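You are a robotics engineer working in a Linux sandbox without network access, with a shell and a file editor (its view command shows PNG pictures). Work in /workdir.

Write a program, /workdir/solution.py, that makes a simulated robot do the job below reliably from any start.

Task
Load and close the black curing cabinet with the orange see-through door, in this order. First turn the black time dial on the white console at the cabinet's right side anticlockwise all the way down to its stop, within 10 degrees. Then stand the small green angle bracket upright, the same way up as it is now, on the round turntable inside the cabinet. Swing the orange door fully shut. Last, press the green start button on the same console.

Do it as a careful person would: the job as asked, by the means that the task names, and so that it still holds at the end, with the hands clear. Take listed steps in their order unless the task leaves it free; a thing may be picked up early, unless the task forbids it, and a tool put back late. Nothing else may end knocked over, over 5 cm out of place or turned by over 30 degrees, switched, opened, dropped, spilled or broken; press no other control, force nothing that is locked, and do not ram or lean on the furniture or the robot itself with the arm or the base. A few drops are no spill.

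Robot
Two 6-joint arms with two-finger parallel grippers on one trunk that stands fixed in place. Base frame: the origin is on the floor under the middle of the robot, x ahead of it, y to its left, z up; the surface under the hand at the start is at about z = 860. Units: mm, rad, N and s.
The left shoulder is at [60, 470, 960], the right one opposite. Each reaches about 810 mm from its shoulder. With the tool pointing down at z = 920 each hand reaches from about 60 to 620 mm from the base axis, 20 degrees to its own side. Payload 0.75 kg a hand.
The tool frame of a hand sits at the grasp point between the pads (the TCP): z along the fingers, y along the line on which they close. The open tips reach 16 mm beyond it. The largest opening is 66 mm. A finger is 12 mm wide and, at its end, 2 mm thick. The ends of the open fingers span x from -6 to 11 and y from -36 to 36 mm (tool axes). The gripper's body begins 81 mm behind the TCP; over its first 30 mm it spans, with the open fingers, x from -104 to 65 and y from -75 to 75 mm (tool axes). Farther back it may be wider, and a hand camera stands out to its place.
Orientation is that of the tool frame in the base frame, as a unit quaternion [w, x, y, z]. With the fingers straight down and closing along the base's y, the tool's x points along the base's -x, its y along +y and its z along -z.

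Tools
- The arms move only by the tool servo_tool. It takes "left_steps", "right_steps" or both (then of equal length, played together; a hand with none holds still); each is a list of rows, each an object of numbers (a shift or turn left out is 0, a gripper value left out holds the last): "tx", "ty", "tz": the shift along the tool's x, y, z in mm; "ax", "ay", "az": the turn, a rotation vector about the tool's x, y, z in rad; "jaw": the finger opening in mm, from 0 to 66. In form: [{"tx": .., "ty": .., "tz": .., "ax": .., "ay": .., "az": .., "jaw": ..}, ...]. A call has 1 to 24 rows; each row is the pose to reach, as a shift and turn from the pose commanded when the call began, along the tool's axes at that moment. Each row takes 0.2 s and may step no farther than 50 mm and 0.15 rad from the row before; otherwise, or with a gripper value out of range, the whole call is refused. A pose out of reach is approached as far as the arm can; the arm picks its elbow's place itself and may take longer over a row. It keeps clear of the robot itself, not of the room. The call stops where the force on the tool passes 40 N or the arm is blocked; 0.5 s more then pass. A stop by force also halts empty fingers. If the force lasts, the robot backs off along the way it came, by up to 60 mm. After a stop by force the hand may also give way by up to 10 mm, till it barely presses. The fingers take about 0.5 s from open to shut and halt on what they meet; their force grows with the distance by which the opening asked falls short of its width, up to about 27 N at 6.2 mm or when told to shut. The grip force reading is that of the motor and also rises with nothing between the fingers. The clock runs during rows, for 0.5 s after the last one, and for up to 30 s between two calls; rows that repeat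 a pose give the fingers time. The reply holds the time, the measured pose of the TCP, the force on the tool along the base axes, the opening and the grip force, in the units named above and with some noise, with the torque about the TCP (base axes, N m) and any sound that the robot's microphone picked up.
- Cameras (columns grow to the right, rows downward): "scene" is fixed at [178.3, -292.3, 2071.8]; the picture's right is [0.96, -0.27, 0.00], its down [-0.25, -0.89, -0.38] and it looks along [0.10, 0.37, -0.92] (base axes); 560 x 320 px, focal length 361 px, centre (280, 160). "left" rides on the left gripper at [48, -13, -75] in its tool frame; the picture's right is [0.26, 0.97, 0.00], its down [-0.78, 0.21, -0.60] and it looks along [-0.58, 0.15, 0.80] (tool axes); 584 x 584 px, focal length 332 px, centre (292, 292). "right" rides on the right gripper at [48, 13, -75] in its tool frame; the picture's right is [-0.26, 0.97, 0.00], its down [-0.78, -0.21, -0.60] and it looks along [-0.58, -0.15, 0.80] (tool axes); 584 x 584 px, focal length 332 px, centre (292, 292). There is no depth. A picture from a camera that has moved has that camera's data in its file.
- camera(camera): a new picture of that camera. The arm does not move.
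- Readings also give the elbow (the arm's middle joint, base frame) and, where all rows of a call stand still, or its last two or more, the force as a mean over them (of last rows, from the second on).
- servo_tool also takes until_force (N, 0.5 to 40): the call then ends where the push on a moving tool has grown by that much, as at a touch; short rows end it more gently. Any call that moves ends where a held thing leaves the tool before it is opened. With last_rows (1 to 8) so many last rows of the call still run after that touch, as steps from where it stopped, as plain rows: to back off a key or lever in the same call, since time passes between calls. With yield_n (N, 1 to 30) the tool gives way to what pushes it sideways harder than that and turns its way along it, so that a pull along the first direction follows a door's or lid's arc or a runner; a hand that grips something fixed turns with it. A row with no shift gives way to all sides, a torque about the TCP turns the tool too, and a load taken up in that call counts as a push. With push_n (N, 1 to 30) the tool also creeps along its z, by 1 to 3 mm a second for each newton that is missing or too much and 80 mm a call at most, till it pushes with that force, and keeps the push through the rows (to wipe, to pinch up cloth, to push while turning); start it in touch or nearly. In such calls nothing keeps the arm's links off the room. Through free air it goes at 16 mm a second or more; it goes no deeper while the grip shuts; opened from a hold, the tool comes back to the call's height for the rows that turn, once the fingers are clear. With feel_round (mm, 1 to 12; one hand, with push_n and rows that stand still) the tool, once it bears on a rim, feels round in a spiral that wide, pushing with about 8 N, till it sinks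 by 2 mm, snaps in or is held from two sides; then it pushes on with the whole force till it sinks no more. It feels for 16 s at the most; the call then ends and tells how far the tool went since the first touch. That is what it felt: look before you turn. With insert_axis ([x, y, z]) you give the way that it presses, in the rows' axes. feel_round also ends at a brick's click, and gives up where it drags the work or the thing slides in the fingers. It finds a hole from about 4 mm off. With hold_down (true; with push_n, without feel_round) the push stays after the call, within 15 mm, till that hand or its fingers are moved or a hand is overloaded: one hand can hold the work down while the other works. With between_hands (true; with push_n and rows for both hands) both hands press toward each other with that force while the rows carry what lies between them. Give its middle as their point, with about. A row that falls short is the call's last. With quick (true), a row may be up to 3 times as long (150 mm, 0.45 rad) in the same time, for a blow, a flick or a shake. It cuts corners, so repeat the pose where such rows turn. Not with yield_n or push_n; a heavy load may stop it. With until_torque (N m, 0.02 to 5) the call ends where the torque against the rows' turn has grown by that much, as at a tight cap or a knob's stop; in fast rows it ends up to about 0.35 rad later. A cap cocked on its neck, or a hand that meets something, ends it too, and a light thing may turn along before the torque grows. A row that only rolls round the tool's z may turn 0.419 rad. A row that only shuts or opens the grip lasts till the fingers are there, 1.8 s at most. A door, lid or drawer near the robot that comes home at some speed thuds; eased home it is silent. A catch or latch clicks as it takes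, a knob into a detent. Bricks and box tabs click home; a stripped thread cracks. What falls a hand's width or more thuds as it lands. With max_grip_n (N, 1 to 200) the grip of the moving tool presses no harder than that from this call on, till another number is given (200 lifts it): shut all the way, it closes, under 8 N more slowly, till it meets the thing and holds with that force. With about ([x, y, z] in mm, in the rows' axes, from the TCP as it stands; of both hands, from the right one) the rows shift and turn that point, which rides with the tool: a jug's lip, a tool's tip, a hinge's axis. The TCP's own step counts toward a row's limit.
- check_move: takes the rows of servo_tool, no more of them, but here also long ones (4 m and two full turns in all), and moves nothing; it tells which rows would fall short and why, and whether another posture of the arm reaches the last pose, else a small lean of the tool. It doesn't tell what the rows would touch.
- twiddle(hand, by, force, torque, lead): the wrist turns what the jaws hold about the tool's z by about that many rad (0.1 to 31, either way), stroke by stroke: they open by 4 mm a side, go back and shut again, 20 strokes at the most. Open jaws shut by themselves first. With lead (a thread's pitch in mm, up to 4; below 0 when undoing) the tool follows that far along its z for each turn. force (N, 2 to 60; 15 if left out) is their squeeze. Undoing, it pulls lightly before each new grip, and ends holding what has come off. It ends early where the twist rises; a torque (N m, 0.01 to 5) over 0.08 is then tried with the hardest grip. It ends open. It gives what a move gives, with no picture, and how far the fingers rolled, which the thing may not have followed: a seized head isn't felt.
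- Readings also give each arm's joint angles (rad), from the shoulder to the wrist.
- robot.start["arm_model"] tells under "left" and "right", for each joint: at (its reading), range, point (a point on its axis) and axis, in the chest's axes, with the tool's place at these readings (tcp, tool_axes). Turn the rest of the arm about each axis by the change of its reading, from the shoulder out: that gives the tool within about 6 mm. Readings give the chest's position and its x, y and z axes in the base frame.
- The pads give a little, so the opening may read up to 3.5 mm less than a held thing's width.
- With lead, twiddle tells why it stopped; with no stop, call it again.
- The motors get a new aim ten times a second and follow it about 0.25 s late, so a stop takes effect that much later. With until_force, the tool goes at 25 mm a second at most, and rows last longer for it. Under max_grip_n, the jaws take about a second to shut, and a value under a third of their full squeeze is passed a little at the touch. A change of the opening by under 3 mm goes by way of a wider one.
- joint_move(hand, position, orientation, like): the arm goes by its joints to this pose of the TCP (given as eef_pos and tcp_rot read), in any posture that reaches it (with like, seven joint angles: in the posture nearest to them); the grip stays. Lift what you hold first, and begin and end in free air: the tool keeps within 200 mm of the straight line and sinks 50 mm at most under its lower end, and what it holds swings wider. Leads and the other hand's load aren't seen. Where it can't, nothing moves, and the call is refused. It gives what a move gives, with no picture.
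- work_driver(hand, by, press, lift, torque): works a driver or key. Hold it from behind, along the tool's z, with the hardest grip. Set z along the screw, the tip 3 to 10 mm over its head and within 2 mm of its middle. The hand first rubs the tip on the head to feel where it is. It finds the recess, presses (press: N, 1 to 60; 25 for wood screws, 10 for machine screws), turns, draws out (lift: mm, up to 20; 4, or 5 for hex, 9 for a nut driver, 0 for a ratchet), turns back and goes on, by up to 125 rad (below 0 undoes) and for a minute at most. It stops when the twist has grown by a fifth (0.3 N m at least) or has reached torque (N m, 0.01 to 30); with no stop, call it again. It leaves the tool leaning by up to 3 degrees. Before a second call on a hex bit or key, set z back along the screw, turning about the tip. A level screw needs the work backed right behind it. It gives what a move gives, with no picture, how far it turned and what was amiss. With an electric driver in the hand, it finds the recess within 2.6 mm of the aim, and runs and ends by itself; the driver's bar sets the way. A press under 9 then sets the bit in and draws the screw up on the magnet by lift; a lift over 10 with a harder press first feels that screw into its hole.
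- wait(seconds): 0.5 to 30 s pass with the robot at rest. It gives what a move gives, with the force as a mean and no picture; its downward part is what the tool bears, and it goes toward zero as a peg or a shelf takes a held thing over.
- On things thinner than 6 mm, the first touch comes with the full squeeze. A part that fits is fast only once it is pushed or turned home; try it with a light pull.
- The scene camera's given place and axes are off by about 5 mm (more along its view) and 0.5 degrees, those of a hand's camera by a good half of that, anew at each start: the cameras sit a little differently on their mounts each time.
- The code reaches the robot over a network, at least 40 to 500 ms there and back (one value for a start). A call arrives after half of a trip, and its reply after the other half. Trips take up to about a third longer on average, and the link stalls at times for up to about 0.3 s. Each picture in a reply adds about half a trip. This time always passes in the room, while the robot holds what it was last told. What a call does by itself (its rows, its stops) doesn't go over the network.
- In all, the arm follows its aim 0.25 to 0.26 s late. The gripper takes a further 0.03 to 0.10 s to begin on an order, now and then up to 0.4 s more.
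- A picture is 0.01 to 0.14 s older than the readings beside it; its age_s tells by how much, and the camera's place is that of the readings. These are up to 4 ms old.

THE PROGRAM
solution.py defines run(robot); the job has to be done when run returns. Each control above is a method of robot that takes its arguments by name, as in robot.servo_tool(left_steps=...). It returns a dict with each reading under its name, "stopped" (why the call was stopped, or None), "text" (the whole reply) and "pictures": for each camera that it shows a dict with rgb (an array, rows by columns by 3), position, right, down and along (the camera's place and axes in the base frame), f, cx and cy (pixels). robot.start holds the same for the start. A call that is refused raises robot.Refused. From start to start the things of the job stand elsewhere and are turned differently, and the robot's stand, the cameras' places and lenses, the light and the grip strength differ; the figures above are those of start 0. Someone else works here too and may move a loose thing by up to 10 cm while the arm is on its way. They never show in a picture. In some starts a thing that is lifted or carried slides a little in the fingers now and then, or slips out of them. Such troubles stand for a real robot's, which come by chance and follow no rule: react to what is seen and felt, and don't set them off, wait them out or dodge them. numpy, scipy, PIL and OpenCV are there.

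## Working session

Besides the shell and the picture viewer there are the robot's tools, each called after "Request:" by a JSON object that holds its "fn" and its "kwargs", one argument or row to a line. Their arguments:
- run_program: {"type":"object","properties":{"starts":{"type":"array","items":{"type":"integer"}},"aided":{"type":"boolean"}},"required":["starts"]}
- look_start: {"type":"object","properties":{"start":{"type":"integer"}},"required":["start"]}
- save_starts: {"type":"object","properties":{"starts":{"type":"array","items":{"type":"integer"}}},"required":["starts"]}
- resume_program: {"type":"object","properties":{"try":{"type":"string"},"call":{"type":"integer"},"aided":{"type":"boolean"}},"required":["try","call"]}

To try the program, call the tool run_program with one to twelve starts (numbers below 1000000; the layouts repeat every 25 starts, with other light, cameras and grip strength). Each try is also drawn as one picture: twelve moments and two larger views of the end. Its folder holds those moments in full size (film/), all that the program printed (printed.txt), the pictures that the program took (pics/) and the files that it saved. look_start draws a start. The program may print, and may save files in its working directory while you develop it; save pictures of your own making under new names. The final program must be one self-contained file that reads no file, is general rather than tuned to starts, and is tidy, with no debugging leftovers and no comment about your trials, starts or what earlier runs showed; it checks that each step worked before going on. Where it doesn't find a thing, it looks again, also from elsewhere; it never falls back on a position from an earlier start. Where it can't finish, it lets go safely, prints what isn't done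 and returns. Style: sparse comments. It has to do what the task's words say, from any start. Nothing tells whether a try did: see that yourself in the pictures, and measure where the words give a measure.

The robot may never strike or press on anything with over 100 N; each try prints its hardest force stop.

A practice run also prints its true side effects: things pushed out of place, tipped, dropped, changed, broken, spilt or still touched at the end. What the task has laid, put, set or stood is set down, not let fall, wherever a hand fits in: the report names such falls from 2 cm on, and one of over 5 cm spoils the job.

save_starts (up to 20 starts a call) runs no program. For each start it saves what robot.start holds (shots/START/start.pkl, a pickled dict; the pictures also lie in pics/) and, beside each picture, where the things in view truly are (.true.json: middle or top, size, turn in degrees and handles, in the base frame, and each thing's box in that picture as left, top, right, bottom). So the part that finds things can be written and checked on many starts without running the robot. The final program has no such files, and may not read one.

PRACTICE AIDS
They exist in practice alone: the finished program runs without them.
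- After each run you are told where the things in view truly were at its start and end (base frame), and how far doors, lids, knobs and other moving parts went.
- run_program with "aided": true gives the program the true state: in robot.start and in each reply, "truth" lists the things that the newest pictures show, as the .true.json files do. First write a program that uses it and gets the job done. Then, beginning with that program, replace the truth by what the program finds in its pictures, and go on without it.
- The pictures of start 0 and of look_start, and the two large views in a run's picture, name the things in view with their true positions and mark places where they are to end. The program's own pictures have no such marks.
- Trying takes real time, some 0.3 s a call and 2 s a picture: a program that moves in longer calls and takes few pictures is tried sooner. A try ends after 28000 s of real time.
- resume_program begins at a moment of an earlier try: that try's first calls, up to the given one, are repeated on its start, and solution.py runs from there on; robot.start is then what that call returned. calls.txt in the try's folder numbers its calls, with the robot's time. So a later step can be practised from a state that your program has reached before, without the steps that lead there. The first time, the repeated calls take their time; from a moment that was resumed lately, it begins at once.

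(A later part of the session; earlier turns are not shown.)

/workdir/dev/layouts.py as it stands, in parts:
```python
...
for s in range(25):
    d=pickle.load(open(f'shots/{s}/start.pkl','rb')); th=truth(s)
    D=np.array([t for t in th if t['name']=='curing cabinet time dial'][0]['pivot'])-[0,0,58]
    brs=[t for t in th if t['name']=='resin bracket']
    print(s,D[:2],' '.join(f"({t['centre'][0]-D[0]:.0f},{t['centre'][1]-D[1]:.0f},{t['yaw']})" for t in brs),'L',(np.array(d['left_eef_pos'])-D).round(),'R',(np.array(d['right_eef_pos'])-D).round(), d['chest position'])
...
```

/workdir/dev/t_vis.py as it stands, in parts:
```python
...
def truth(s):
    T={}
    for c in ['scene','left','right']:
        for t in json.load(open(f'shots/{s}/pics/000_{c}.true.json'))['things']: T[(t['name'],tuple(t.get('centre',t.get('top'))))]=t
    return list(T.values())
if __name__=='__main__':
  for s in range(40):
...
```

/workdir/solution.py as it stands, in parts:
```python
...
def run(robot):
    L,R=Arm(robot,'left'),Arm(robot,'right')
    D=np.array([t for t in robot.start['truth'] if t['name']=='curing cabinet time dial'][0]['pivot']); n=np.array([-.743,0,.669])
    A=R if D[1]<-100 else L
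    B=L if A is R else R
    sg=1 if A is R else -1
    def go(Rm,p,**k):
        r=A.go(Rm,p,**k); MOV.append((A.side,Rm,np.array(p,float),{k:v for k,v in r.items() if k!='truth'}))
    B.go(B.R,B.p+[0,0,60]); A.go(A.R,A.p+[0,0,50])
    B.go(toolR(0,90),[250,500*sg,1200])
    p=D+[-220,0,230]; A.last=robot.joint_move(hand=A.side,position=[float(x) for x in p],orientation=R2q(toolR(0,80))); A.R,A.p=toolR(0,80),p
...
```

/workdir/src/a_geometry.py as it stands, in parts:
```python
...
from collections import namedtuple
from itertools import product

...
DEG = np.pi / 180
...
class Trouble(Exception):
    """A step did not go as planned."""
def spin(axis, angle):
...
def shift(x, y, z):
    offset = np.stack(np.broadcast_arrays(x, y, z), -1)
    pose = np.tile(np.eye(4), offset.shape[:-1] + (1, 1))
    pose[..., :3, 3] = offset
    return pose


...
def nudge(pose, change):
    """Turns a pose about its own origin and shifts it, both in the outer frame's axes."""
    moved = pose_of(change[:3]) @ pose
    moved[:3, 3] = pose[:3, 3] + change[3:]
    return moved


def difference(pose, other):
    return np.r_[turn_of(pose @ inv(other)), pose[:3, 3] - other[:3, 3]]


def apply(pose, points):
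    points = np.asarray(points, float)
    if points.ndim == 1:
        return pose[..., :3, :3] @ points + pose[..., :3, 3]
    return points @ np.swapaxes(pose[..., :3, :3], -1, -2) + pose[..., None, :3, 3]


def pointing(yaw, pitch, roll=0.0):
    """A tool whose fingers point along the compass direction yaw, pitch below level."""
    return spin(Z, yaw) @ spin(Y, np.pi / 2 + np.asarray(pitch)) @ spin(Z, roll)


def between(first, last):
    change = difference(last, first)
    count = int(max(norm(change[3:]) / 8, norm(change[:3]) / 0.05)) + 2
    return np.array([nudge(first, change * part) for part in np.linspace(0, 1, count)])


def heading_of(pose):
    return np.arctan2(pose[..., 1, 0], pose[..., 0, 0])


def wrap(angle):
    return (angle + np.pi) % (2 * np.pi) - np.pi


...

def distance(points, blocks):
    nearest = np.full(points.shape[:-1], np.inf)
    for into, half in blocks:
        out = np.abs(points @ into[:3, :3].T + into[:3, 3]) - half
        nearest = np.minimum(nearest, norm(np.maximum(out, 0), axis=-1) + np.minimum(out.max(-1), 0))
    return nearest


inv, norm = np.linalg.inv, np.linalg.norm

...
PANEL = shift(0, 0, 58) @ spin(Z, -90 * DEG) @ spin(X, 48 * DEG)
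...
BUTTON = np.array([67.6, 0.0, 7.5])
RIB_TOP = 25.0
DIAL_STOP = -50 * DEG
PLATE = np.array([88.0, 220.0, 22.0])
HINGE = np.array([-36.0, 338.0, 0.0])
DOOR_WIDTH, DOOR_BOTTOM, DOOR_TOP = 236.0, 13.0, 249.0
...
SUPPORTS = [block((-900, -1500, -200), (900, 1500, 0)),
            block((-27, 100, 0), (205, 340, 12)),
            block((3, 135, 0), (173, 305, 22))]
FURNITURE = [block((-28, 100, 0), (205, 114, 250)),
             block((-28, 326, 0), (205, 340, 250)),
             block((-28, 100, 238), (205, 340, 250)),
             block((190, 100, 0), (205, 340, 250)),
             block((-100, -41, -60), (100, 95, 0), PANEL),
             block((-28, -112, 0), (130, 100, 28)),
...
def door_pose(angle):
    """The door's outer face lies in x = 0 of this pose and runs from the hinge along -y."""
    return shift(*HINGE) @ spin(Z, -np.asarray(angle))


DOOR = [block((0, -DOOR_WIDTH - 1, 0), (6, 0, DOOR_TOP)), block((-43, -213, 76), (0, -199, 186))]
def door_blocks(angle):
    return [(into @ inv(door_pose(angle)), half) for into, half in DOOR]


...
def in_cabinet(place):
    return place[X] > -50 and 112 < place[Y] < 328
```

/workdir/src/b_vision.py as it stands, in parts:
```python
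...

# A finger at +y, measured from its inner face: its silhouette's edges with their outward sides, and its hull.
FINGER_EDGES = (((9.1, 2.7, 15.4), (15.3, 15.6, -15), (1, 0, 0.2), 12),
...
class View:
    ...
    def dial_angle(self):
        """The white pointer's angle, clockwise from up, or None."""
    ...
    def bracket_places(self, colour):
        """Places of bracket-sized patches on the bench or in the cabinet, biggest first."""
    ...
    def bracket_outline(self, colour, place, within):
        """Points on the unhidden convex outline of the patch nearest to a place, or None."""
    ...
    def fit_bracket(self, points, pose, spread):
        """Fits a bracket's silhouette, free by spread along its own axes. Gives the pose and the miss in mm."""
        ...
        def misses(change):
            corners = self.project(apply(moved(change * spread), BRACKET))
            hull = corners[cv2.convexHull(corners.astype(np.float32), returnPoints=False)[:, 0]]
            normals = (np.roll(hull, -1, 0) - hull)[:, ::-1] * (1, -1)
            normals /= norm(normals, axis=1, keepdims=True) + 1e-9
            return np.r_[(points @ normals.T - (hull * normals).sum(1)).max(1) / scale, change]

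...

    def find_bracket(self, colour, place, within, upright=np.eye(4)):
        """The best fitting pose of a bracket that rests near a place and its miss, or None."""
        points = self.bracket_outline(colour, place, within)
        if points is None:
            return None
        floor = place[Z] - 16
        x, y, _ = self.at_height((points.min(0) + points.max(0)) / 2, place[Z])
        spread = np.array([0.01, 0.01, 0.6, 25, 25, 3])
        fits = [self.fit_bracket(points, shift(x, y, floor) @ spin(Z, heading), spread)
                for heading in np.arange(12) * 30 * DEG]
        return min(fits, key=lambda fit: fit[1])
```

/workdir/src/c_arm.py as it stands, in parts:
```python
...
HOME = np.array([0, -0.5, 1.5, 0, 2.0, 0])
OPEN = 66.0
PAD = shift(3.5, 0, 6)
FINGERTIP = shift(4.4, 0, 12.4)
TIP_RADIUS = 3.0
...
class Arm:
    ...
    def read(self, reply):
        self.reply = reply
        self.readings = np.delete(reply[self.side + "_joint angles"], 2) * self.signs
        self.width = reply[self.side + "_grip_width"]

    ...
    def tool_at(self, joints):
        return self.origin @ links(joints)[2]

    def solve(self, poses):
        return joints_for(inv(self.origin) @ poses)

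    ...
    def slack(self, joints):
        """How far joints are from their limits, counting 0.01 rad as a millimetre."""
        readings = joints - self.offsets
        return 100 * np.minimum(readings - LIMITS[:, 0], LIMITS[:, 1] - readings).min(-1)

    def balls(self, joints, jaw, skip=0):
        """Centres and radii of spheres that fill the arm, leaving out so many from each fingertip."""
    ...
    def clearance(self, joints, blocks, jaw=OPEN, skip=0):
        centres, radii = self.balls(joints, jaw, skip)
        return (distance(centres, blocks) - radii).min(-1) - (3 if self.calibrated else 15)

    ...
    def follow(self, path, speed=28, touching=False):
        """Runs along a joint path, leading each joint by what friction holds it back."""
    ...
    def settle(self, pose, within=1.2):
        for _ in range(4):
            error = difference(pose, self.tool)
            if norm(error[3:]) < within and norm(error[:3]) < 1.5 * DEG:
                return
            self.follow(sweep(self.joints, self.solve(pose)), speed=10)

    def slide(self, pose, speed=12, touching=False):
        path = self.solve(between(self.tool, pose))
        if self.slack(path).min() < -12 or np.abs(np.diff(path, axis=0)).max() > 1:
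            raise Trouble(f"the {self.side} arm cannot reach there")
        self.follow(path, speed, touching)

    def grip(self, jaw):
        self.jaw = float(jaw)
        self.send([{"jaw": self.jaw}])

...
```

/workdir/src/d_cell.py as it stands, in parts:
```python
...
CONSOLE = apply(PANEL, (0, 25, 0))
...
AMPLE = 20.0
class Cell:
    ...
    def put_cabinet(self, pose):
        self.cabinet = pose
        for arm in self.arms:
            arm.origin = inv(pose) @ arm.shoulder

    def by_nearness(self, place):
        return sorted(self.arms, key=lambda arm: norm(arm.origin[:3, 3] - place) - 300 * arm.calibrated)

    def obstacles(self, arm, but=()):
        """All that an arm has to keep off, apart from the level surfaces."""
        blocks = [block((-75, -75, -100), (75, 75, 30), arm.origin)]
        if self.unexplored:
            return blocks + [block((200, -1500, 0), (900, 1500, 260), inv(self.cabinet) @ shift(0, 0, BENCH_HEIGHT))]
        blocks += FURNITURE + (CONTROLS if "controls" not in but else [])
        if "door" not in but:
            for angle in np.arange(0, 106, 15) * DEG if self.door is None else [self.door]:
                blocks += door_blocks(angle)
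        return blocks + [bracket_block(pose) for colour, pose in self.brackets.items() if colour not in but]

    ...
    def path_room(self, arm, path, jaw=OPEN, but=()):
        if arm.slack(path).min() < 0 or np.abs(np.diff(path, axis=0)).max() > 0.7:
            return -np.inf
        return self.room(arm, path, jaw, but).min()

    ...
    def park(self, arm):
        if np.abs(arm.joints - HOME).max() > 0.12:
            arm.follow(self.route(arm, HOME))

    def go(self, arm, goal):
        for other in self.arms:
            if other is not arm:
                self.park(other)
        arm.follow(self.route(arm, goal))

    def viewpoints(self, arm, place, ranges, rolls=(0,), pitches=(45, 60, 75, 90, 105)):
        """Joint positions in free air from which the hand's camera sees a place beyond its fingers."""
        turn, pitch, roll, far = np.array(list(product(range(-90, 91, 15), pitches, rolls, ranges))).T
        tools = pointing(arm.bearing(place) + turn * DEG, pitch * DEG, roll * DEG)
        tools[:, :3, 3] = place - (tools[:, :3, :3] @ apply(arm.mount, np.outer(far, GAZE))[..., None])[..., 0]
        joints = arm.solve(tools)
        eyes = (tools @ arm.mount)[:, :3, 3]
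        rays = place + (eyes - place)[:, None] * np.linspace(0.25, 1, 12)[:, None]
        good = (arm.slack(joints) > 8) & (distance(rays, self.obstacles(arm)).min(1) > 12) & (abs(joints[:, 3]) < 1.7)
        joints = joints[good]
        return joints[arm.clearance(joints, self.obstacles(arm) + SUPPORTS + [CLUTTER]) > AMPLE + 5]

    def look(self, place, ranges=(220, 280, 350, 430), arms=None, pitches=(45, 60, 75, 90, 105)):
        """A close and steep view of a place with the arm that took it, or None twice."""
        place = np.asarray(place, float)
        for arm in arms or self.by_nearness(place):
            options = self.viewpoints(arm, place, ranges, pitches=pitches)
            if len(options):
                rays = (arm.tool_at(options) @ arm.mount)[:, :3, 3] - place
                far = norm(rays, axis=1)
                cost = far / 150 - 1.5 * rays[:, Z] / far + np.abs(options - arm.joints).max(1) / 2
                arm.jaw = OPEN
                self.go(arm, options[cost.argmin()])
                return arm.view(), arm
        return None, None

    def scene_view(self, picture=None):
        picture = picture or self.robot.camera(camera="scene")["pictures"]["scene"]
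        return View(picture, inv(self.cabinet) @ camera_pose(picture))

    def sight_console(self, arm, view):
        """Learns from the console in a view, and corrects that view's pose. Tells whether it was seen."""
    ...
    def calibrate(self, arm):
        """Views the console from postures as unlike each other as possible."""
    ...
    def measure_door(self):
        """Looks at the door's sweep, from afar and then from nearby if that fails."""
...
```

```bash
cd /workdir; python - <<'E'
import re
p='src/b_vision.py'; s=open(p).read()
s=s.replace("def find_bracket(self, colour, place, within, upright=np.eye(4)):","def find_bracket(self, colour, place, within):")
s=s.replace("return np.r_[(points @ normals.T - (hull * normals).sum(1)).max(1) / scale, change]",
"return np.r_[((points @ normals.T - (hull * normals).sum(1)).max(1) + MASK_INSET) / scale, change]")
s=s.replace("spread = np.array([0.01, 0.01, 0.6, 25, 25, 3])","spread = np.array([0.005, 0.005, 0.6, 25, 25, 0.7])")
s=s.replace("# A finger at +y, measured","MASK_INSET = 0.4\n\n# A finger at +y, measured")
open(p,'w').write(s)
p='src/d_cell.py'; s=open(p).read()
s=s.replace('''arms=None, pitches=(45, 60, 75, 90, 105)):
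        """A close and steep view of a place with the arm that took it, or None twice."""''','''arms=None, side=(0, 0, 1)):
        """A close view of a place, from about the given side, and the arm that took it; or None twice."""''')
s=s.replace("self.viewpoints(arm, place, ranges, pitches=pitches)","self.viewpoints(arm, place, ranges)")
s=s.replace("1.5 * rays[:, Z] / far","2.5 * rays @ side / far")
s=s.replace("rolls=(0,), pitches=(45, 60, 75, 90, 105)):","rolls=(0,)):")
s=s.replace("product(range(-90, 91, 15), pitches, rolls, ranges)","product(range(-90, 91, 15), range(45, 106, 15), rolls, ranges)")
open(p,'w').write(s)
E
cat > src/e_job.py <<'E'


Grasp = namedtuple("Grasp", "pose jaw width cost")
Plan = namedtuple("Plan", "worth arm grasp goal path")

# A bracket is taken across its length or, where there is no room for that, by its upright leg.
GRASPS = [Grasp(shift(6, 0, 16.5) @ pointing(yaw * DEG, pitch * DEG) @ inv(PAD), OPEN, 50.0, 0)
          for yaw in (0, 180) for pitch in (43, 50, 65, 88)]
GRASPS += [Grasp(shift(15.4, 6 * side, 28) @ pointing(side * 90 * DEG, pitch * DEG) @ inv(PAD), 24.0, 4.4, 8)
           for side in (1, -1) for pitch in (60, 75, 88)]
STAND_OFFS = (75, 40)
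ON_TURNTABLE = np.array([shift(*PLATE + (x, y, 0)) @ spin(Z, heading * DEG) for heading in range(0, 360, 10)
                         for x, y in ((0, 0), (-12, 0), (-22, 0), (-18, -12), (-18, 12))])
ON_BENCH = np.array([shift(-140, y, 0) @ spin(Z, heading * DEG)
                     for y in (200, 130, 65, 10, -60) for heading in range(0, 360, 30)])
SWEEP_RADIUS = DOOR_WIDTH + 40


def into_panel(place, roll=0.0, lean=0.0):
    """A tool that points into the console's face, rolled clockwise and leaning about its own y."""
    return PANEL @ shift(*place) @ spin(Z, -roll - 90 * DEG) @ spin(X, np.pi) @ spin(Y, lean)


def floor_under(place):
    if norm(place[:2] - PLATE[:2]) < 88:
        return PLATE[Z]
    return 12.0 if in_cabinet(place) and place[X] > -27 else 0.0


def on_turntable(pose):
    return norm(pose[:2, 3] - PLATE[:2]) < 45


def carry_ways(start, goal):
    """Chains of bracket poses that lead low over the surfaces from one place to another."""
    def at(pose, x, y, z):
        return shift(x, y, z) @ spin(Z, heading_of(pose))

    def doorways(pose):
        if not in_cabinet(pose[:3, 3]):
            return [[]]
        return [[at(pose, -85, pose[Y, 3] + aside, PLATE[Z] + 14)] for aside in (0, -50, 40)]

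    for lift in (20, 52):
        first, last = (at(pose, *pose[:2, 3], max(floor_under(pose[:3, 3]) + 14, lift)) for pose in (start, goal))
        detour = nudge(first, difference(last, first) / 2)
        detour[X, 3] = -170
        ways = [[]] if in_cabinet(start[:3, 3]) and in_cabinet(goal[:3, 3]) else [
            out + middle + back for out, middle, back in product(doorways(start), ([], [detour]), doorways(goal))]
        for way in ways:
            stops = [start, first, *way, last, goal]
            yield np.vstack([between(*pair) for pair in zip(stops, stops[1:])]), (lift - 20) / 5


class Job(Cell):
    def __init__(self, robot):
        super().__init__(robot)
        self.borrowed = None

    def read_dial(self, arm):
        for ranges in ((170, 210, 270), (240, 300), (340,)):
            view, _ = self.look(CONSOLE, ranges, [arm], side=PANEL[:3, 2])
            angle = view.dial_angle() if view and self.sight_console(arm, view) else None
            if angle is not None:
                return angle
        raise Trouble("the dial could not be read")

    def plan_twist(self, arm, angle):
        """The best margin and the tool's poses for taking the dial from an angle to just past its stop."""
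        options = []
        for lean in np.arange(-24, 25, 6) * DEG:
            turn = into_panel((0, 0, RIB_TOP - 2.5), np.linspace(angle, DIAL_STOP - 4 * DEG, 30), lean) @ inv(PAD)
            away = shift(*PANEL[:3, 2] * 35)
            poses = np.vstack([between(away @ turn[0], turn[0]), turn, between(turn[-1], away @ turn[-1])])
            room = self.path_room(arm, arm.solve(poses), 34, but=["controls"])
            options.append((min(room, 8) - 12 * abs(lean), room, turn))
        return max(options, key=lambda option: option[0])[1:]

    def turn_dial(self):
        arm = max(self.by_nearness(CONSOLE), key=lambda each: min(self.plan_twist(each, -DIAL_STOP)[0], -15))
        self.calibrate(arm)
        out = PANEL[:3, 2]
        for _ in range(5):
            angle = self.read_dial(arm)
            if angle < DIAL_STOP + 5 * DEG:
                return
            room, turn = self.plan_twist(arm, angle)
            if room < -5:
                raise Trouble("the dial is out of reach")
            with self.recovering(arm):
                arm.jaw = 34.0
                self.go(arm, arm.solve(shift(*out * 35) @ turn[0]))
                arm.slide(shift(*out * 18) @ turn[0])
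                arm.settle(shift(*out * 18) @ turn[0])
                arm.slide(turn[0], speed=8)
                arm.settle(turn[0], within=2)
                arm.grip(0)
                if 3 < arm.width < 13:
                    arm.follow(arm.solve(turn), speed=12, touching=True)
                arm.grip(34)
                arm.slide(shift(*out * 35) @ arm.tool)
        raise Trouble("the dial did not stay at its stop")

    def spot_bracket(self, view, colour, near, within):
        """Notes and gives the pose of an upright bracket in a view, or None."""
        fit = view.find_bracket(colour, np.r_[near[:2], floor_under(near) + 16], within)
        if fit is None or fit[1] > 1.6:
            return None
        self.brackets[colour] = shift(*fit[0][:2, 3], floor_under(fit[0][:3, 3])) @ spin(Z, heading_of(fit[0]))
        return self.brackets[colour]

    def bracket_hints(self, colour):
        if colour in self.brackets:
            yield self.brackets[colour][:3, 3] + (0, 0, 16)
        yield from self.scene_view().bracket_places(colour)
        yield from np.array([(-130, 0, 16), (-130, 200, 16), PLATE + (0, 0, 16), (-130, -230, 16), (-130, -450, 16),
                             (-130, 470, 16)])

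    def locate(self, colour):
        for hint in self.bracket_hints(colour):
            view, _ = self.look(hint)
            for place in view.bracket_places(colour) if view else []:
                for ranges in (None, (220, 280, 350), (300, 400)):
                    if ranges:
                        view, _ = self.look(place, ranges)
                    if view and (ranges or norm(place - hint) < 60):
                        pose = self.spot_bracket(view, colour, place, 50)
                        if pose is not None:
                            return pose
        raise Trouble(f"the {colour} bracket was not found standing upright")

    def plan_move(self, colour, start, goals, costs, choices=None, approach=True):
        """The best way to take a bracket to one of the goals with one of the arms and grasps, or None."""
        options = []
        for arm, grasp in choices or product(self.arms, GRASPS):
            tool, bound = start @ grasp.pose, AMPLE
            if approach:
                way_in = arm.solve(between(tool @ shift(0, 0, -STAND_OFFS[0]), tool))
                bound = min(bound, self.path_room(arm, way_in, grasp.jaw, [colour]))
            if bound > 0:
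                rooms = np.minimum(self.room(arm, arm.solve(goals @ grasp.pose), grasp.jaw, [colour]), bound)
                cost = costs + grasp.cost + 2 * np.abs(wrap(heading_of(goals) - heading_of(start)))
                options += [(rooms[i] - cost[i], cost[i], arm, grasp, goals[i]) for i in np.flatnonzero(rooms > 0)]
        best = None
        for bound, cost, arm, grasp, goal in sorted(options, key=lambda option: -option[0])[:80]:
            if best and best.worth > bound - 2:
                break
            for poses, extra in carry_ways(start, goal):
                path = arm.solve(poses @ grasp.pose)
                room = min(self.path_room(arm, path, grasp.width, [colour]), bound + cost)
                if room > 0:
                    load = apply(poses[6:-6], [(0, 10, 18), (0, -10, 18)])
                    room = min(room, distance(load, self.obstacles(arm, [colour])).min(initial=99) - 18)
                if room > 0 and (best is None or room - cost - extra > best.worth):
                    best = Plan(room - cost - extra, arm, grasp, goal, path)
                if best and best.worth > bound - 2:
                    break
        return best

    def plan_delivery(self, colour, start, goals, costs):
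        """Plans the move to a goal or, failing a good one, to a spot on the bench from which there is one."""
        direct = self.plan_move(colour, start, goals, costs)
        if direct and direct.worth > 0:
            return direct
        onward = [(self.plan_move(colour, spot, goals, costs), spot) for spot in ON_BENCH]
        onward = [(AMPLE - plan.worth, spot) for plan, spot in onward
                  if plan and (direct is None or plan.worth > direct.worth + 5)]
        staged = onward and self.plan_move(colour, start, *map(np.array, list(zip(*onward))[::-1]))
        if not (staged or direct):
            raise Trouble(f"no way was found to move the {colour} bracket")
        return staged or direct

    def pick(self, colour, plan):
        arm, grasp, pose = plan.arm, plan.grasp, self.brackets[colour]
        arm.jaw = OPEN
        for far in STAND_OFFS:
            target = pose @ grasp.pose @ shift(0, 0, -far)
            if far == STAND_OFFS[0]:
                self.go(arm, arm.solve(target))
            else:
                arm.slide(target)
                arm.settle(target, within=2)
            expected, pose = pose, self.spot_bracket(arm.view(), colour, pose[:3, 3], 60)
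            if pose is None or norm(difference(pose, expected) / ([0.3] * 3 + [25] * 3)) > 1:
                raise Trouble("the bracket is not where it was")
        target = pose @ grasp.pose
        arm.jaw = grasp.jaw
        arm.slide(target @ shift(0, 0, -26))
        arm.settle(target @ shift(0, 0, -26), within=1.8)
        arm.slide(target, speed=8)
        arm.settle(target, within=2)
        arm.grip(0)
        if not -4.2 < arm.width - grasp.width < 3:
            raise Trouble("the grasp missed")
        arm.held = inv(pose) @ arm.tool
        return pose

    def check_hold(self, arm, colour):
        """Updates how the bracket sits in the fingers."""
        view, expected = arm.view(), arm.tool @ inv(arm.held)
        points = view.bracket_outline(colour, apply(expected, (0, 0, 16)), 45)
        if points is None or arm.width < 1:
            raise Trouble("the bracket is not in the hand")
        pose, miss = view.fit_bracket(points, expected, np.array([0.03, 0.1, 0.03, 4, 1.5, 4]))
        arm.held = inv(pose) @ arm.tool
        return miss

    def deliver(self, colour, plan):
        arm = plan.arm
        start = self.pick(colour, plan)
        grasp = plan.grasp._replace(pose=arm.held)
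        carry = self.plan_move(colour, start, plan.goal[None], np.zeros(1), [(arm, grasp)], approach=False)
        path = (carry or plan).path
        self.brackets[colour] = plan.goal
        heights = (arm.tool_at(path) @ inv(arm.held))[:, Z, 3] - plan.goal[Z, 3]
        arm.follow(path[:np.flatnonzero(heights > 11)[-1] + 1], speed=20)
        self.check_hold(arm, colour)
        self.set_down(arm, plan.goal, plan.grasp.jaw)
        return self.spot_bracket(arm.view(), colour, plan.goal[:3, 3], 50)

    def set_down(self, arm, goal, jaw):
        arm.slide(shift(0, 0, 6) @ goal @ arm.held, speed=8)
        arm.settle(shift(0, 0, 6) @ goal @ arm.held, within=2)
        arm.slide(shift(0, 0, -2) @ goal @ arm.held, speed=5, touching=True)
        arm.held = None
        arm.grip(jaw)
        self.back_off(arm, 70)

    def back_off(self, arm, far):
        """Draws the hand back along its fingers, more level inside the cabinet."""
        back = -arm.tool[:3, 2] * (1, 1, 0.35 if arm.tool[X, 3] > 0 and in_cabinet(arm.tool[:3, 3]) else 1)
        arm.slide(shift(*back * far / norm(back)) @ arm.tool)
        arm.grip(OPEN)

    def let_go(self, arm):
        if arm.held is not None and arm.width > 1:
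            pose = arm.tool @ inv(arm.held)
            arm.slide(shift(0, 0, floor_under(pose[:3, 3]) - pose[Z, 3]) @ arm.tool, speed=8, touching=True)
        arm.held = None
        arm.grip(OPEN if arm.width > 25 else 24)
        self.back_off(arm, 45)

    @contextmanager
    def recovering(self, arm):
        try:
            yield
        except (Trouble, self.robot.Refused) as trouble:
            print(f"Trying again: {trouble}.")
            self.let_go(arm)

    def move_bracket(self, colour, goals, costs, arrived):
        pose = None
        for _ in range(9):
            pose = self.locate(colour) if pose is None else pose
            if arrived(pose):
                return
            plan, pose = self.plan_delivery(colour, pose, goals, costs), None
            if not plan.arm.calibrated:
                self.calibrate(plan.arm)
                continue
            with self.recovering(plan.arm):
                pose = self.deliver(colour, plan)
        raise Trouble(f"the {colour} bracket did not get to its place")

    def in_sweep(self, place):
        x, y, _ = apply(inv(door_pose(self.door)), place)
        return np.hypot(x, y) < SWEEP_RADIUS and x > 0 and not in_cabinet(place) and place[X] < HINGE[X]

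    def survey(self):
        """Finds the door and a spare bracket that stands in its way."""
        view = self.measure_door()
        for place in view.bracket_places("yellow"):
            if self.in_sweep(place):
                close, _ = self.look(place)
                if self.spot_bracket(close or view, "yellow", place, 50) is not None:
                    return

    def load_bracket(self):
        self.survey()
        self.move_bracket("green", ON_TURNTABLE, norm(ON_TURNTABLE[:, :3, 3] - PLATE, axis=1) / 8, on_turntable)

    def clear_sweep(self):
        if "yellow" in self.brackets and self.in_sweep(self.brackets["yellow"][:3, 3]):
            self.borrowed = self.brackets["yellow"]
            spots = ON_BENCH[[not self.in_sweep(spot[:3, 3]) for spot in ON_BENCH]]
            self.move_bracket("yellow", spots, norm(spots[:, :3, 3] - self.borrowed[:3, 3], axis=1) / 30,
                              lambda pose: not self.in_sweep(pose[:3, 3]))

    def put_back(self):
        if self.borrowed is not None:
            self.move_bracket("yellow", self.borrowed[None], np.zeros(1),
                              lambda pose: norm(difference(pose, self.borrowed) / ([15 * DEG] * 3 + [20] * 3)) < 1)

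    def door_pushes(self, arm):
        """Ways to push the door with shut fingertips: the angle reached, the margin and the joint path."""
        for (radius, height), pitch, square in product(((175, 220), (125, 205), (80, 205)), (20, 40, 60),
                                                       (0.25, 0.6, 1)):
            lead = 30 if arm.calibrated else 50
            angles = np.linspace(self.door + lead / radius, -5 / radius if arm.calibrated else 20 * DEG, 50)
            tips = apply(door_pose(angles), (-TIP_RADIUS, -radius, height))
            bearing = arm.bearing(tips)
            tools = pointing(bearing + square * wrap(-angles - bearing), pitch * DEG)
            tools[:, :3, 3] = tips
            path = arm.solve(tools @ inv(FINGERTIP))
            doors = inv(door_pose(np.minimum(angles, self.door)))
            centres, radii = arm.balls(path, 0, skip=3)
            room = np.min([arm.slack(path), arm.clearance(path, self.obstacles(arm, ["door"]) + SUPPORTS, 0, skip=3),
                           (distance(apply(doors, centres), DOOR) - radii).min(1) - (2 if arm.calibrated else 12)], 0)
            good = (room > 2) & ((doors @ tools)[:, X, 2] > 0.42) & (np.abs(np.gradient(path, axis=0)).max(1) < 0.3)
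            count = np.argmin(np.r_[good, False])
            if count and angles[count - 1] < max(self.door - 12 * DEG, 0):
                yield angles[count - 1], min(room[:count].min(), AMPLE) + radius / 15, path[:count]

    def shut_door(self):
        self.clear_sweep()
        for _ in range(6):
            pushes = [(arm, *push) for arm in self.arms for push in self.door_pushes(arm)]
            if not pushes:
                waiting = [arm for arm in self.arms if not arm.calibrated]
                if not waiting:
                    raise Trouble("the door is out of reach")
                self.calibrate(waiting[0])
                continue
            arm, end, _, path = max(pushes, key=lambda push: push[2] + (100 if push[1] < 0 else -push[1] / DEG))
            with self.recovering(arm):
                arm.jaw = 0.0
                self.go(arm, path[0])
                arm.follow(path, speed=11, touching=True)
                self.door = max(end, 0)
                outward = -door_pose(self.door)[:3, 0] - arm.tool[:3, 2]
                arm.slide(shift(*outward * 25) @ arm.tool)
            self.measure_door()
            if end < 0 and self.door < 2 * DEG:
                self.door = 0.0
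                return
        raise Trouble("the door did not stay shut")

    def press_start(self):
        arm = self.by_nearness(CONSOLE)[0]
        self.calibrate(arm)
        options = []
        for roll, lean in product(np.arange(-90, 91, 45) * DEG, np.arange(-20, 21, 10) * DEG):
            tool = into_panel(BUTTON + (0, 0, TIP_RADIUS), roll, lean) @ inv(FINGERTIP)
            path = arm.solve(between(shift(*PANEL[:3, 2] * 35) @ tool, tool))
            room = min(arm.slack(path).min(), arm.clearance(path, self.obstacles(arm) + SUPPORTS, 0, skip=2).min())
            options.append((min(room, 8) - 10 * abs(lean) - abs(roll), tool))
        tool, out = max(options, key=lambda option: option[0])[1], PANEL[:3, 2]
        self.read_dial(arm)
        for depth in (8,):
            with self.recovering(arm):
                arm.jaw = 0.0
                self.go(arm, arm.solve(shift(*out * 35) @ tool))
                arm.slide(shift(*out * 8) @ tool)
                arm.settle(shift(*out * 8) @ tool)
                arm.slide(shift(*out * -depth) @ tool, speed=6, touching=True)
                arm.slide(shift(*out * 35) @ tool)
            self.read_dial(arm)


def run(robot):
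    job = Job(robot)
    steps = [("find the console", job.find_console), ("turn the dial down", job.turn_dial),
             ("stand the green bracket on the turntable", job.load_bracket), ("shut the door", job.shut_door),
             ("put back what stood in the door's way", job.put_back), ("press start", job.press_start)]
    while steps:
        try:
            steps[0][1]()
        except (Trouble, robot.Refused) as trouble:
            print(f"Giving up: {trouble}. Not done: {'; '.join(name for name, _ in steps)}.")
            break
        steps.pop(0)
    for arm in job.arms:
        with suppress(Trouble, robot.Refused):
            job.park(arm)
E
sed -i 's/^from itertools import product/from contextlib import contextmanager, suppress\nfrom itertools import product/' src/a_geometry.py
cat > dev/build.sh <<'E'
#!/bin/bash
cd /workdir
cat src/a_geometry.py src/b_vision.py src/c_arm.py src/d_cell.py src/e_job.py > /tmp/sol.py
cp /tmp/sol.py solution.py
if [ "$1" != "final" ]; then cat dev/harness.py >> solution.py; fi
E
chmod +x dev/build.sh
cat > dev/harness.py <<'E'


# ---- development logging ----
import time, pickle, traceback
np.set_printoptions(suppress=True, linewidth=200, precision=1)
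_LOG = open("log.txt", "w"); _VIEWS = []; _J = []; _N = [0]
def log(*a):
    print(*a, file=_LOG, flush=True)
def _p(pose):
    return f"{pose[:3,3].round(1)} h{heading_of(pose)/DEG:.1f} tilt{np.arccos(np.clip(pose[2,2],-1,1))/DEG:.1f}"
def _wrap(cls, name, show):
    f = getattr(cls, name)
    def g(self, *a, **k):
        t = time.process_time()
        try:
            r = f(self, *a, **k)
        except Exception as e:
            log(f"  !{name}: {type(e).__name__} {e}"); raise
        try:
            m = show(self, r, *a, **k)
            if m is not None: log(f"{name} [{time.process_time()-t:.1f}s] {m}")
        except Exception:
            log(traceback.format_exc())
        return r
    setattr(cls, name, g)
def _fol(s, r, path, speed=28, touching=False):
    e = difference(s.tool, s.tool_at(path[-1])); t = s.reply["text"]
    snd = [l for l in t.split("\n") if ":" not in l or l.split(":")[0] in ("sound", "heard", "microphone")]
    return f"#{_N[0]} {s.side[0]} t{s.reply['clock']} tcp{s.tool[:3,3].round(0)} e{e[3:]} {norm(e[:3])/DEG:.1f}d F{np.round(s.reply[s.side+'_ft_force']).astype(int)} w{s.width} q{(s.joints*100).round().astype(int)} {'T' if touching else ''} {snd or ''}"
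def _view(s, r, picture=None):
    _VIEWS.append((_N[0], s.side, r.pose.copy(), s.mount.copy(), s.width, s.tool, None if s.held is None else s.held.copy()))
    return f"#{_N[0]} {s.side} share{s.mount_share:.2f} dm{(s.mount-s.stated_mount)[:3,3]}"
_wrap(Arm, "follow", _fol)
_wrap(Arm, "view", _view)
_wrap(Arm, "resync", lambda s, r: s.side)
_wrap(Arm, "grip", lambda s, r, j: f"#{_N[0]} {s.side[0]} {j} -> {s.width} F{s.reply[s.side+'_gripper_force']}")
_wrap(Cell, "sight_console", lambda s, r, arm, v: f"{r} cab{_p(s.cabinet)} off{arm.offsets/DEG} res{difference(arm.tool@arm.mount, v.pose)[3:]}")
_wrap(Cell, "measure_door", lambda s, r: f"{s.door/DEG:.1f}")
_wrap(Job, "read_dial", lambda s, r, arm: f"{r/DEG:.1f}")
_wrap(View, "find_bracket", lambda s, r, *a: r and f"{a[0]} {_p(r[0])} miss{r[1]:.2f}" or "none")
_wrap(Job, "check_hold", lambda s, r, arm, c: f"{r} {_p(arm.tool@inv(arm.held))}")
_wrap(Job, "plan_delivery", lambda s, r, *a: f"{r.arm.side} worth{r.worth:.1f} grasp{[i for i,g in enumerate(GRASPS) if g is r.grasp]} goal{_p(r.goal)}")
for _n in ("find_console", "turn_dial", "load_bracket", "shut_door", "put_back", "press_start"):
    _wrap(Job, _n, lambda s, r: f"DONE #{_N[0]}")
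_wrap(Job, "__init__", lambda s, r, robot: _J.append(s))
class _Robot:
    def __init__(s, r): s.r = r; s.start = r.start; s.Refused = r.Refused
    def __getattr__(s, n):
        f = getattr(s.r, n)
        def g(**k):
            _N[0] += 1; return f(**k)
        return g
_run = run
def run(robot):
    try:
        _run(_Robot(robot))
    finally:
        pickle.dump(_VIEWS, open("views.pkl", "wb"))
E
dev/build.sh; cat > dev/t_plan.py <<'E'
import sys,pickle,json,time; sys.path.insert(0,'/tmp'); sys.path.insert(0,'dev')
from sol import *
np.set_printoptions(suppress=True,linewidth=200,precision=1)
def truth(s):
    T={}
    for c in ['scene','left','right']:
        for t in json.load(open(f'shots/{s}/pics/000_{c}.true.json'))['things']: T[(t['name'],tuple(t.get('centre',t.get('top'))))]=t
    return list(T.values())
class R:
    class Refused(Exception): pass
def make(s):
    r=R(); r.start=pickle.load(open(f'shots/{s}/start.pkl','rb')); th=truth(s)
    D=np.array([t for t in th if t['name']=='curing cabinet time dial'][0]['pivot'])-[0,0,58]
    j=Job(r); j.put_cabinet(shift(*D)); j.unexplored=False; j.door=100*DEG
    for t in th:
        if t['name']=='resin bracket' and t['yaw']!=-88:
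            P=shift(*(np.array(t['centre'])-D-[0,0,18]))@spin(Z,(t['yaw']+90)*DEG)
            if t['yaw']!=-95: j.brackets['green']=P
            elif j.in_sweep(P[:3,3]): j.brackets['yellow']=P
    for a in j.arms: a.readings=HOME.copy()
    return j,D
def d(p): return f"{p.arm.side[0]} w{p.worth:.0f} g{[i for i,g in enumerate(GRASPS) if g is p.grasp][0]} ({p.goal[0,3]:.0f},{p.goal[1,3]:.0f},{heading_of(p.goal)/DEG:.0f})"
if __name__=='__main__':
  for s in map(int,sys.argv[1:] or range(25)):
    j,D=make(s); t=time.time()
    arm = max(j.by_nearness(CONSOLE), key=lambda each: min(j.plan_twist(each, -DIAL_STOP)[0], -15)); arm.calibrated=True
    line=f'{s} {D[:2]} dial {arm.side[0]} {j.plan_twist(arm,50*DEG)[0]:.0f} |'
    try:
        for k in range(3):
            p=j.plan_delivery('green',j.brackets['green'],ON_TURNTABLE, norm(ON_TURNTABLE[:, :3, 3] - PLATE, axis=1) / 8); line+=' '+d(p); j.brackets['green']=p.goal; p.arm.calibrated=True
            if on_turntable(p.goal): break
        if 'yellow' in j.brackets:
            home=j.brackets['yellow']; spots = ON_BENCH[[not j.in_sweep(spot[:3, 3]) for spot in ON_BENCH]]
            p=j.plan_delivery('yellow',home,spots,norm(spots[:, :3, 3] - home[:3, 3], axis=1) / 30); line+=' |Y '+d(p); j.brackets['yellow']=p.goal; p.arm.calibrated=True
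        line+=' |door'
        for k in range(4):
            pushes = [(arm, *push) for arm in j.arms for push in j.door_pushes(arm)]
            if not pushes: line+=' NONE'; break
            arm, end, w, path = max(pushes, key=lambda push: push[2] + (100 if push[1] < 0 else -push[1] / DEG)); line+=f' {arm.side[0]}{end/DEG:.0f}({w:.0f})'; j.door=max(end,0)
            if end<0: break
        if 'yellow' in j.brackets:
            p=j.plan_delivery('yellow',j.brackets['yellow'],home[None],np.zeros(1)); line+=' |Y '+d(p)
    except Trouble as e: line+=' '+str(e)
    print(line,'%.1fs'%(time.time()-t),flush=True)
E
timeout 550 python dev/t_plan.py
```

```text
0 [542.  40.] dial l 10 | no way was found to move the green bracket 32.6s
1 [ 542. -260.] dial r 10 | r w10 g0 (-140,-60,90) r w10 g4 (70,232,-170) |door l20(16) r-2(32) 19.3s
2 [ 492. -310.] dial r 10 | r w4 g0 (88,220,-20) |door l20(16) r-2(32) 0.6s
3 [492. -10.] dial r 10 | r w1 g2 (-140,10,150) l w2 g4 (76,220,180) |door l-2(29) 16.2s
4 [ 542. -310.] dial r 10 | r w15 g4 (88,220,180) |Y r w-15 g8 (-140,200,0) |door l20(10) r-2(32) |Y r w20 g0 (-147,294,-5) 3.9s
5 [ 492. -210.] dial r 10 | r w11 g3 (-140,200,30) r w14 g0 (70,232,20) |door l20(19) r-2(28) 16.0s
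6 [ 592. -360.] dial r 5 | r w14 g0 (76,220,0) |door l51(19) r-2(23) 0.8s
7 [492. -10.] dial r 10 | l w2 g0 (66,220,0) |door l-2(29) 0.4s
8 [ 492. -310.] dial r 10 | r w14 g0 (76,220,0) |door l20(16) r-2(32) 0.7s
9 [ 592. -310.] dial r 10 | r w13 g6 (-140,200,180) r w14 g4 (70,232,-170) |door l33(16) r-2(32) 16.5s
10 [ 492. -210.] dial r 10 | r w11 g0 (70,232,20) |door l20(19) r-2(28) 0.6s
11 [ 542. -260.] dial r 10 | r w10 g4 (70,232,-170) |door l20(16) r-2(32) 0.6s
12 [ 592. -310.] dial r 10 | r w11 g4 (70,232,-170) |door l33(16) r-2(32) 0.5s
13 [ 492. -210.] dial r 10 | r w5 g4 (88,220,-170) |door l20(19) r-2(28) 0.5s
14 [ 592. -310.] dial r 10 | r w12 g6 (-140,200,180) r w14 g4 (70,232,-170) |door l33(16) r-2(32) 17.2s
15 [ 592. -310.] dial r 10 | r w12 g2 (-140,200,0) r w13 g0 (70,232,20) |door l33(16) r-2(32) 19.0s
16 [ 592. -310.] dial r 10 | r w12 g6 (-140,200,180) r w14 g4 (70,232,-170) |door l33(16) r-2(32) 18.3s
17 [ 542. -260.] dial r 10 | r w11 g4 (70,232,-170) |door l20(16) r-2(32) 0.6s
18 [ 492. -210.] dial r 10 | r w5 g4 (-140,-60,-90) r w10 g0 (70,232,20) |door l20(19) r-2(28) 18.7s
19 [ 492. -310.] dial r 10 | r w11 g0 (88,220,0) |door l20(16) r-2(32) 0.5s
20 [ 542. -260.] dial r 10 | r w11 g4 (88,220,-170) |door l20(16) r-2(32) 0.5s
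21 [642. -60.] dial r 10 | no way was found to move the green bracket 4.5s
22 [ 492. -210.] dial r 10 | r w13 g2 (-140,200,30) r w14 g0 (70,232,20) |door l20(19) r-2(28) 17.8s
23 [ 542. -260.] dial r 10 | r w12 g6 (-140,200,-150) r w13 g4 (88,220,-170) |door l20(16) r-2(32) 19.9s
24 [ 542. -260.] dial r 10 | r w13 g7 (-140,65,180) r w14 g4 (66,220,180) |Y r w14 g0 (-140,65,0) |door l20(16) r-2(32) |Y r w20 g0 (-147,248,-5) 19.0s
```

Request:
{"fn": "run_program", "kwargs": {
  "starts": [8]
}}

```text
start 8: the program ran to its end; ended at 7 s after 7 calls; force stops 0; side effects: none; picture: runs/006_start8/film.png
truly, at the start (base frame, mm): curing cabinet time dial middle [484.0, -310.0, 925.0], turned to 100.0 degrees (shut 0.0, open 100.0); resin bracket middle [339.0, -149.0, 878.0], turned -69.0 degrees; curing cabinet door middle [336.0, 46.0, 991.0], turned to 100.0 degrees (shut 0.0, open 105.0); curing cabinet start button middle [488.0, -377.0, 921.0], slid to -0.0 (shut 0.0, open 3.0); filament spool middle [355.0, 570.0, 885.0], turned -90.0 degrees; resin bracket middle [345.0, 408.0, 878.0], turned -88.0 degrees; curing cabinet power switch middle [486.0, -243.0, 931.0], turned to 44.0 degrees (shut 0.0, open 44.0); filament dryer lid middle [577.0, 465.0, 951.0], turned to -0.0 degrees (shut 0.0, open 92.0); resin bracket middle [345.0, 228.0, 878.0], turned -95.0 degrees; filament dryer start button middle [494.0, 183.0, 917.0], slid to -0.0 (shut 0.0, open 3.0)
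truly, at the end (base frame, mm): curing cabinet time dial middle [484.0, -310.0, 925.0], turned to 100.0 degrees (shut 0.0, open 100.0); resin bracket middle [339.0, -149.0, 878.0], turned -69.0 degrees; curing cabinet door middle [336.0, 46.0, 991.0], turned to 100.0 degrees (shut 0.0, open 105.0); curing cabinet start button middle [488.0, -377.0, 921.0], slid to -0.0 (shut 0.0, open 3.0); filament spool middle [355.0, 570.0, 885.0], turned -90.0 degrees; resin bracket middle [345.0, 408.0, 878.0], turned -88.0 degrees; filament dryer lid middle [577.0, 465.0, 951.0], turned to -0.0 degrees (shut 0.0, open 92.0); resin bracket middle [345.0, 228.0, 878.0], turned -95.0 degrees; vacuum chamber lid middle [571.0, -670.0, 977.0], turned to -0.0 degrees (shut 0.0, open 92.0)
truly, parts that move: curing cabinet time dial turns from 0 (shut) to 100 (open) degrees: 100 at the start, 100 to 100 on the way, 100 at the end; curing cabinet door turns from 0 (shut) to 105 (open) degrees: 100 at the start, 100 to 100 on the way, 100 at the end; curing cabinet start button slides from 0 (shut) to 3 (open) mm: -0 at the start, -0 to -0 on the way, -0 at the end; curing cabinet power switch turns from 0 (shut) to 44 (open) degrees: 44 at the start, 44 to 44 on the way, 44 at the end; filament dryer lid turns from 0 (shut) to 92 (open) degrees: -0 at the start, -0 to -0 on the way, -0 at the end; filament dryer start button slides from 0 (shut) to 3 (open) mm: -0 at the start, -0 to -0 on the way, -0 at the end; vacuum chamber lid turns from 0 (shut) to 92 (open) degrees: -0 at the start, -0 to -0 on the way, -0 at the end
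Giving up: the console was not found. Not done: find the console; turn the dial down; stand the green bracket on the turntable; shut the door; put back what stood in the door's way; press start.
```

```bash
cd /workdir; cat runs/006_start8/log.txt; cat runs/006_start8/calls.txt | cut -c1-200; ls runs/006_start8/pics
```

```text
resync [0.0s] right
follow [0.0s] #2 r t1.6 tcp[ 281. -310.  336.] e[-0.4 -0.3  1.3] 0.0d F[ -9  -5 -15] w66.0 q[ 62 -18 130   0 203  62]  
resync [0.0s] left
follow [0.0s] #4 l t3.4 tcp[300. 469. 335.] e[-0.6 -0.7  0.2] 0.1d F[ -9   1 -12] w65.9 q[  0 -29 141   0 203   0]  
  !find_console: Trouble the console was not found
follow [0.0s] #6 r t5.8 tcp[ 250. -468.  357.] e[0.8 1.5 0.9] 0.1d F[ 8  2 12] w66.0 q[  1 -50 149   0 200   1]  
follow [0.0s] #7 l t6.8 tcp[251. 469. 356.] e[ 1.6 -1.4 -0.3] 0.5d F[ 6  2 12] w65.9 q[ -1 -49 150   0 200  -2]  
1 0.8 s joint_move
2 1.6 s servo_tool
3 2.4 s joint_move
4 3.4 s servo_tool
5 3.6 s camera
6 5.8 s servo_tool
7 6.8 s servo_tool
000_left.json
000_left.png
000_right.json
000_right.png
000_scene.json
000_scene.png
005_scene.json
005_scene.png
```

```bash
cd /workdir; python - <<'E'
p='src/a_geometry.py'; s=open(p).read()
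a=s.index("def distance("); b=s.index("inv, norm =")
s=s[:a]+'''def distance(points, blocks):
    into, half = (np.array(column, np.float32) for column in zip(*blocks))
    local = into[:, :3, :3] @ points.reshape(-1, 3).T.astype(np.float32) + into[:, :3, 3:]
    outside = np.maximum(np.abs(local) - half[..., None], 0)
    return np.sqrt((outside * outside).sum(1).min(0)).reshape(points.shape[:-1])


'''+s[b:]
open(p,'w').write(s)
p='src/d_cell.py'; s=open(p).read()
s=s.replace('''        eyes = (tools @ arm.mount)[:, :3, 3]
        rays = place + (eyes - place)[:, None] * np.linspace(0.25, 1, 12)[:, None]
        good = (arm.slack(joints) > 8) & (distance(rays, self.obstacles(arm)).min(1) > 12) & (abs(joints[:, 3]) < 1.7)
        joints = joints[good]
''','''        good = (arm.slack(joints) > 8) & (abs(joints[:, 3]) < 1.7)
        if not self.unexplored:
            rays = place + ((tools @ arm.mount)[:, None, :3, 3] - place) * np.linspace(0.25, 1, 16)[:, None]
            good &= distance(rays, FURNITURE + (door_blocks(self.door) if self.door else [])).min(1) > 12
        joints = joints[good]
''')
open(p,'w').write(s)
E
dev/build.sh; cat > /tmp/dbg.py <<'E'
import sys; sys.path.insert(0,'dev')
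from t_plan import *
for s in (0,21):
    j,D=make(s)
    for a in j.arms: a.calibrated=True
    st=j.brackets['green']; print(s,st[:3,3],heading_of(st)/DEG)
    r=j.arms[0]
    for i,g in enumerate(GRASPS):
        tool=st@g.pose; w=r.solve(between(tool@shift(0,0,-75),tool))
        print(i,'slack %.0f clr %.0f'%(r.slack(w).min(), r.clearance(w,j.obstacles(r,['green']),g.jaw).min()), w[-1])
    t=time.time()
    for spot in ON_BENCH:
        p=j.plan_move('green',spot,ON_TURNTABLE, norm(ON_TURNTABLE[:, :3, 3] - PLATE, axis=1) / 8)
        if p:
            q=j.plan_move('green',st,spot[None],np.zeros(1))
            print(spot[:2,3],round(heading_of(spot)/DEG),d(p),q and d(q))
    print(time.time()-t)
E
python /tmp/dbg.py
```

```text
0 [ -87. -234.    0.] -53.0
0 slack 51 clr 12 [ 0.9  0.7  1.4 -0.8  1.4  2.1]
1 slack 55 clr 12 [ 0.9  0.6  1.4 -0.7  1.4  2. ]
2 slack 61 clr 0 [ 0.8  0.6  1.4 -0.5  1.3  1.9]
3 slack 65 clr -30 [ 0.6  0.5  1.4 -0.   1.2  1.5]
4 slack 45 clr -38 [ 0.3  0.7  1.3  0.8  1.5 -2.1]
5 slack 51 clr -36 [ 0.3  0.7  1.3  0.7  1.4 -2.1]
6 slack 59 clr -28 [ 0.4  0.6  1.4  0.4  1.3 -1.9]
7 slack 65 clr -14 [ 0.6  0.5  1.4  0.   1.2 -1.6]
8 slack 25 clr -6 [ 0.6  0.3  1.9  0.1  0.5 -0.2]
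9 slack 65 clr -27 [ 0.6  0.4  1.6  0.   0.9 -0.1]
10 slack 65 clr -22 [ 0.6  0.5  1.4  0.   1.2 -0.1]
11 slack -22 clr -34 [ 0.6  0.9  0.7 -0.   2.   3.1]
12 slack -13 clr -22 [ 0.6  0.7  1.1 -0.   1.6  3.1]
13 slack -12 clr -20 [ 0.6  0.5  1.4 -0.   1.3  3.1]
[-140.  200.] 0 l w15 g0 (76,220,0) None
[-140.  200.] 30 l w14 g0 (76,220,0) None
[-140.  200.] 60 l w13 g0 (76,220,0) None
[-140.  200.] 90 l w12 g0 (76,220,0) None
[-140.  200.] 180 l w17 g4 (88,220,180) None
[-140.  200.] -150 l w16 g4 (88,220,180) None
[-140.  200.] -120 l w14 g4 (88,220,180) None
[-140.  200.] -90 l w10 g4 (88,220,-170) None
[-140.  130.] 0 l w15 g0 (76,220,0) None
[-140.  130.] 30 l w14 g0 (76,220,0) None
[-140.  130.] 60 l w13 g0 (76,220,0) r w8 g0 (-140,130,60)
[-140.  130.] 180 l w17 g4 (88,220,180) None
[-140.  130.] -150 l w16 g4 (88,220,180) None
[-140.  130.] -120 l w14 g4 (88,220,180) None
[-140.  130.] -90 l w-6 g1 (66,220,0) None
[-140.   65.] 0 l w15 g0 (76,220,0) None
[-140.   65.] 30 l w14 g0 (76,220,0) r w9 g0 (-140,65,30)
[-140.   65.] 60 l w7 g0 (88,220,10) r w8 g0 (-140,65,60)
[-140.   65.] 90 l w-4 g5 (76,220,170) r w7 g1 (-140,65,90)
[-140.   65.] 120 l w-3 g5 (76,220,170) None
[-140.   65.] 150 l w6 g5 (66,220,170) None
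[-140.   65.] 180 l w17 g4 (88,220,180) None
[-140.   65.] -150 l w16 g4 (88,220,180) None
[-140.   65.] -120 l w6 g5 (66,220,180) None
[-140.   65.] -90 l w-5 g1 (66,220,0) None
[-140.   65.] -60 l w-4 g1 (66,220,0) None
[-140.   65.] -30 l w5 g0 (88,220,-10) None
[-140.   10.] 0 l w15 g0 (76,220,0) r w10 g0 (-140,10,0)
[-140.   10.] 30 l w14 g0 (76,220,0) r w9 g0 (-140,10,30)
[-140.   10.] 90 l w-2 g5 (76,220,180) r w7 g1 (-140,10,90)
[-140.   10.] 120 l w-0 g5 (70,208,170) r w5 g1 (-140,10,120)
[-140.   10.] 150 l w15 g4 (88,220,180) None
[-140.   10.] 180 l w17 g4 (88,220,180) None
[-140.   10.] -150 l w16 g4 (88,220,180) None
[-140.   10.] -90 l w-5 g1 (66,220,0) None
[-140.   10.] -60 l w-4 g1 (66,220,0) None
[-140.   10.] -30 l w11 g0 (88,220,0) None
[-140.  -60.] 0 l w15 g0 (76,220,0) r w10 g0 (-140,-60,0)
[-140.  -60.] 90 l w0 g5 (66,220,180) r w2 g1 (-140,-60,90)
[-140.  -60.] 120 l w6 g5 (66,220,180) r w-1 g1 (-140,-60,120)
[-140.  -60.] 150 l w16 g4 (88,220,180) None
[-140.  -60.] 180 l w17 g4 (88,220,180) None
[-140.  -60.] -90 l w-5 g1 (66,220,0) None
[-140.  -60.] -60 l w-4 g1 (66,220,0) None
[-140.  -60.] -30 l w14 g0 (76,220,0) r w11 g0 (-140,-60,-30)
14.76605772972107
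21 [ -95. -270.    0.] -127.99999999999997
0 slack -26 clr -22 [ 0.4  1.3  0.2 -0.5  2.4  2.4]
1 slack -22 clr -22 [ 0.4  1.2  0.2 -0.4  2.3  2.5]
2 slack -22 clr -24 [ 0.4  0.9  0.8 -0.2  1.8  2.6]
3 slack 43 clr -5 [ 0.3  0.6  1.3 -0.   1.3  2.5]
4 slack 41 clr 26 [ 0.   0.4  1.9  1.2  0.6 -1.8]
5 slack 41 clr 24 [ 0.1  0.4  1.8  0.9  0.6 -1.5]
6 slack 56 clr 15 [ 0.2  0.4  1.7  0.4  0.8 -1. ]
7 slack 59 clr -16 [ 0.3  0.6  1.3  0.   1.2 -0.6]
8 slack 70 clr 21 [ 0.4  0.4  1.6 -0.6  0.9  1.4]
9 slack 69 clr -7 [ 0.3  0.5  1.5 -0.3  1.1  1.1]
10 slack 61 clr -30 [ 0.3  0.6  1.3 -0.   1.2  0.9]
11 slack -22 clr -24 [ 0.1  0.8  0.9  0.4  1.8 -2.3]
12 slack 41 clr -20 [ 0.2  0.7  1.2  0.2  1.5 -2.3]
13 slack 62 clr 4 [ 0.3  0.5  1.3  0.   1.3 -2.2]
[-140.  200.] 180 l w-2 g4 (70,208,180) None
[-140.  200.] -150 l w-3 g4 (70,208,180) None
[-140.  130.] 150 l w-3 g4 (70,208,180) None
[-140.  130.] 180 l w-2 g4 (70,208,180) None
[-140.  130.] -150 l w-3 g4 (70,208,180) r w13 g5 (-140,130,-150)
[-140.   65.] 120 l w-4 g4 (70,208,180) None
[-140.   65.] 150 l w-3 g4 (70,208,180) None
[-140.   65.] 180 l w-2 g4 (70,208,180) r w8 g5 (-140,65,180)
[-140.   10.] 90 l w-5 g4 (70,208,180) None
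[-140.   10.] 120 l w-4 g4 (70,208,180) None
[-140.   10.] 150 l w-3 g4 (70,208,180) r w1 g5 (-140,10,150)
[-140.   10.] 180 l w-2 g4 (70,208,180) r w13 g6 (-140,10,180)
[-140.  -60.] 120 l w-4 g4 (70,208,180) r w9 g6 (-140,-60,120)
1.7678618431091309
```

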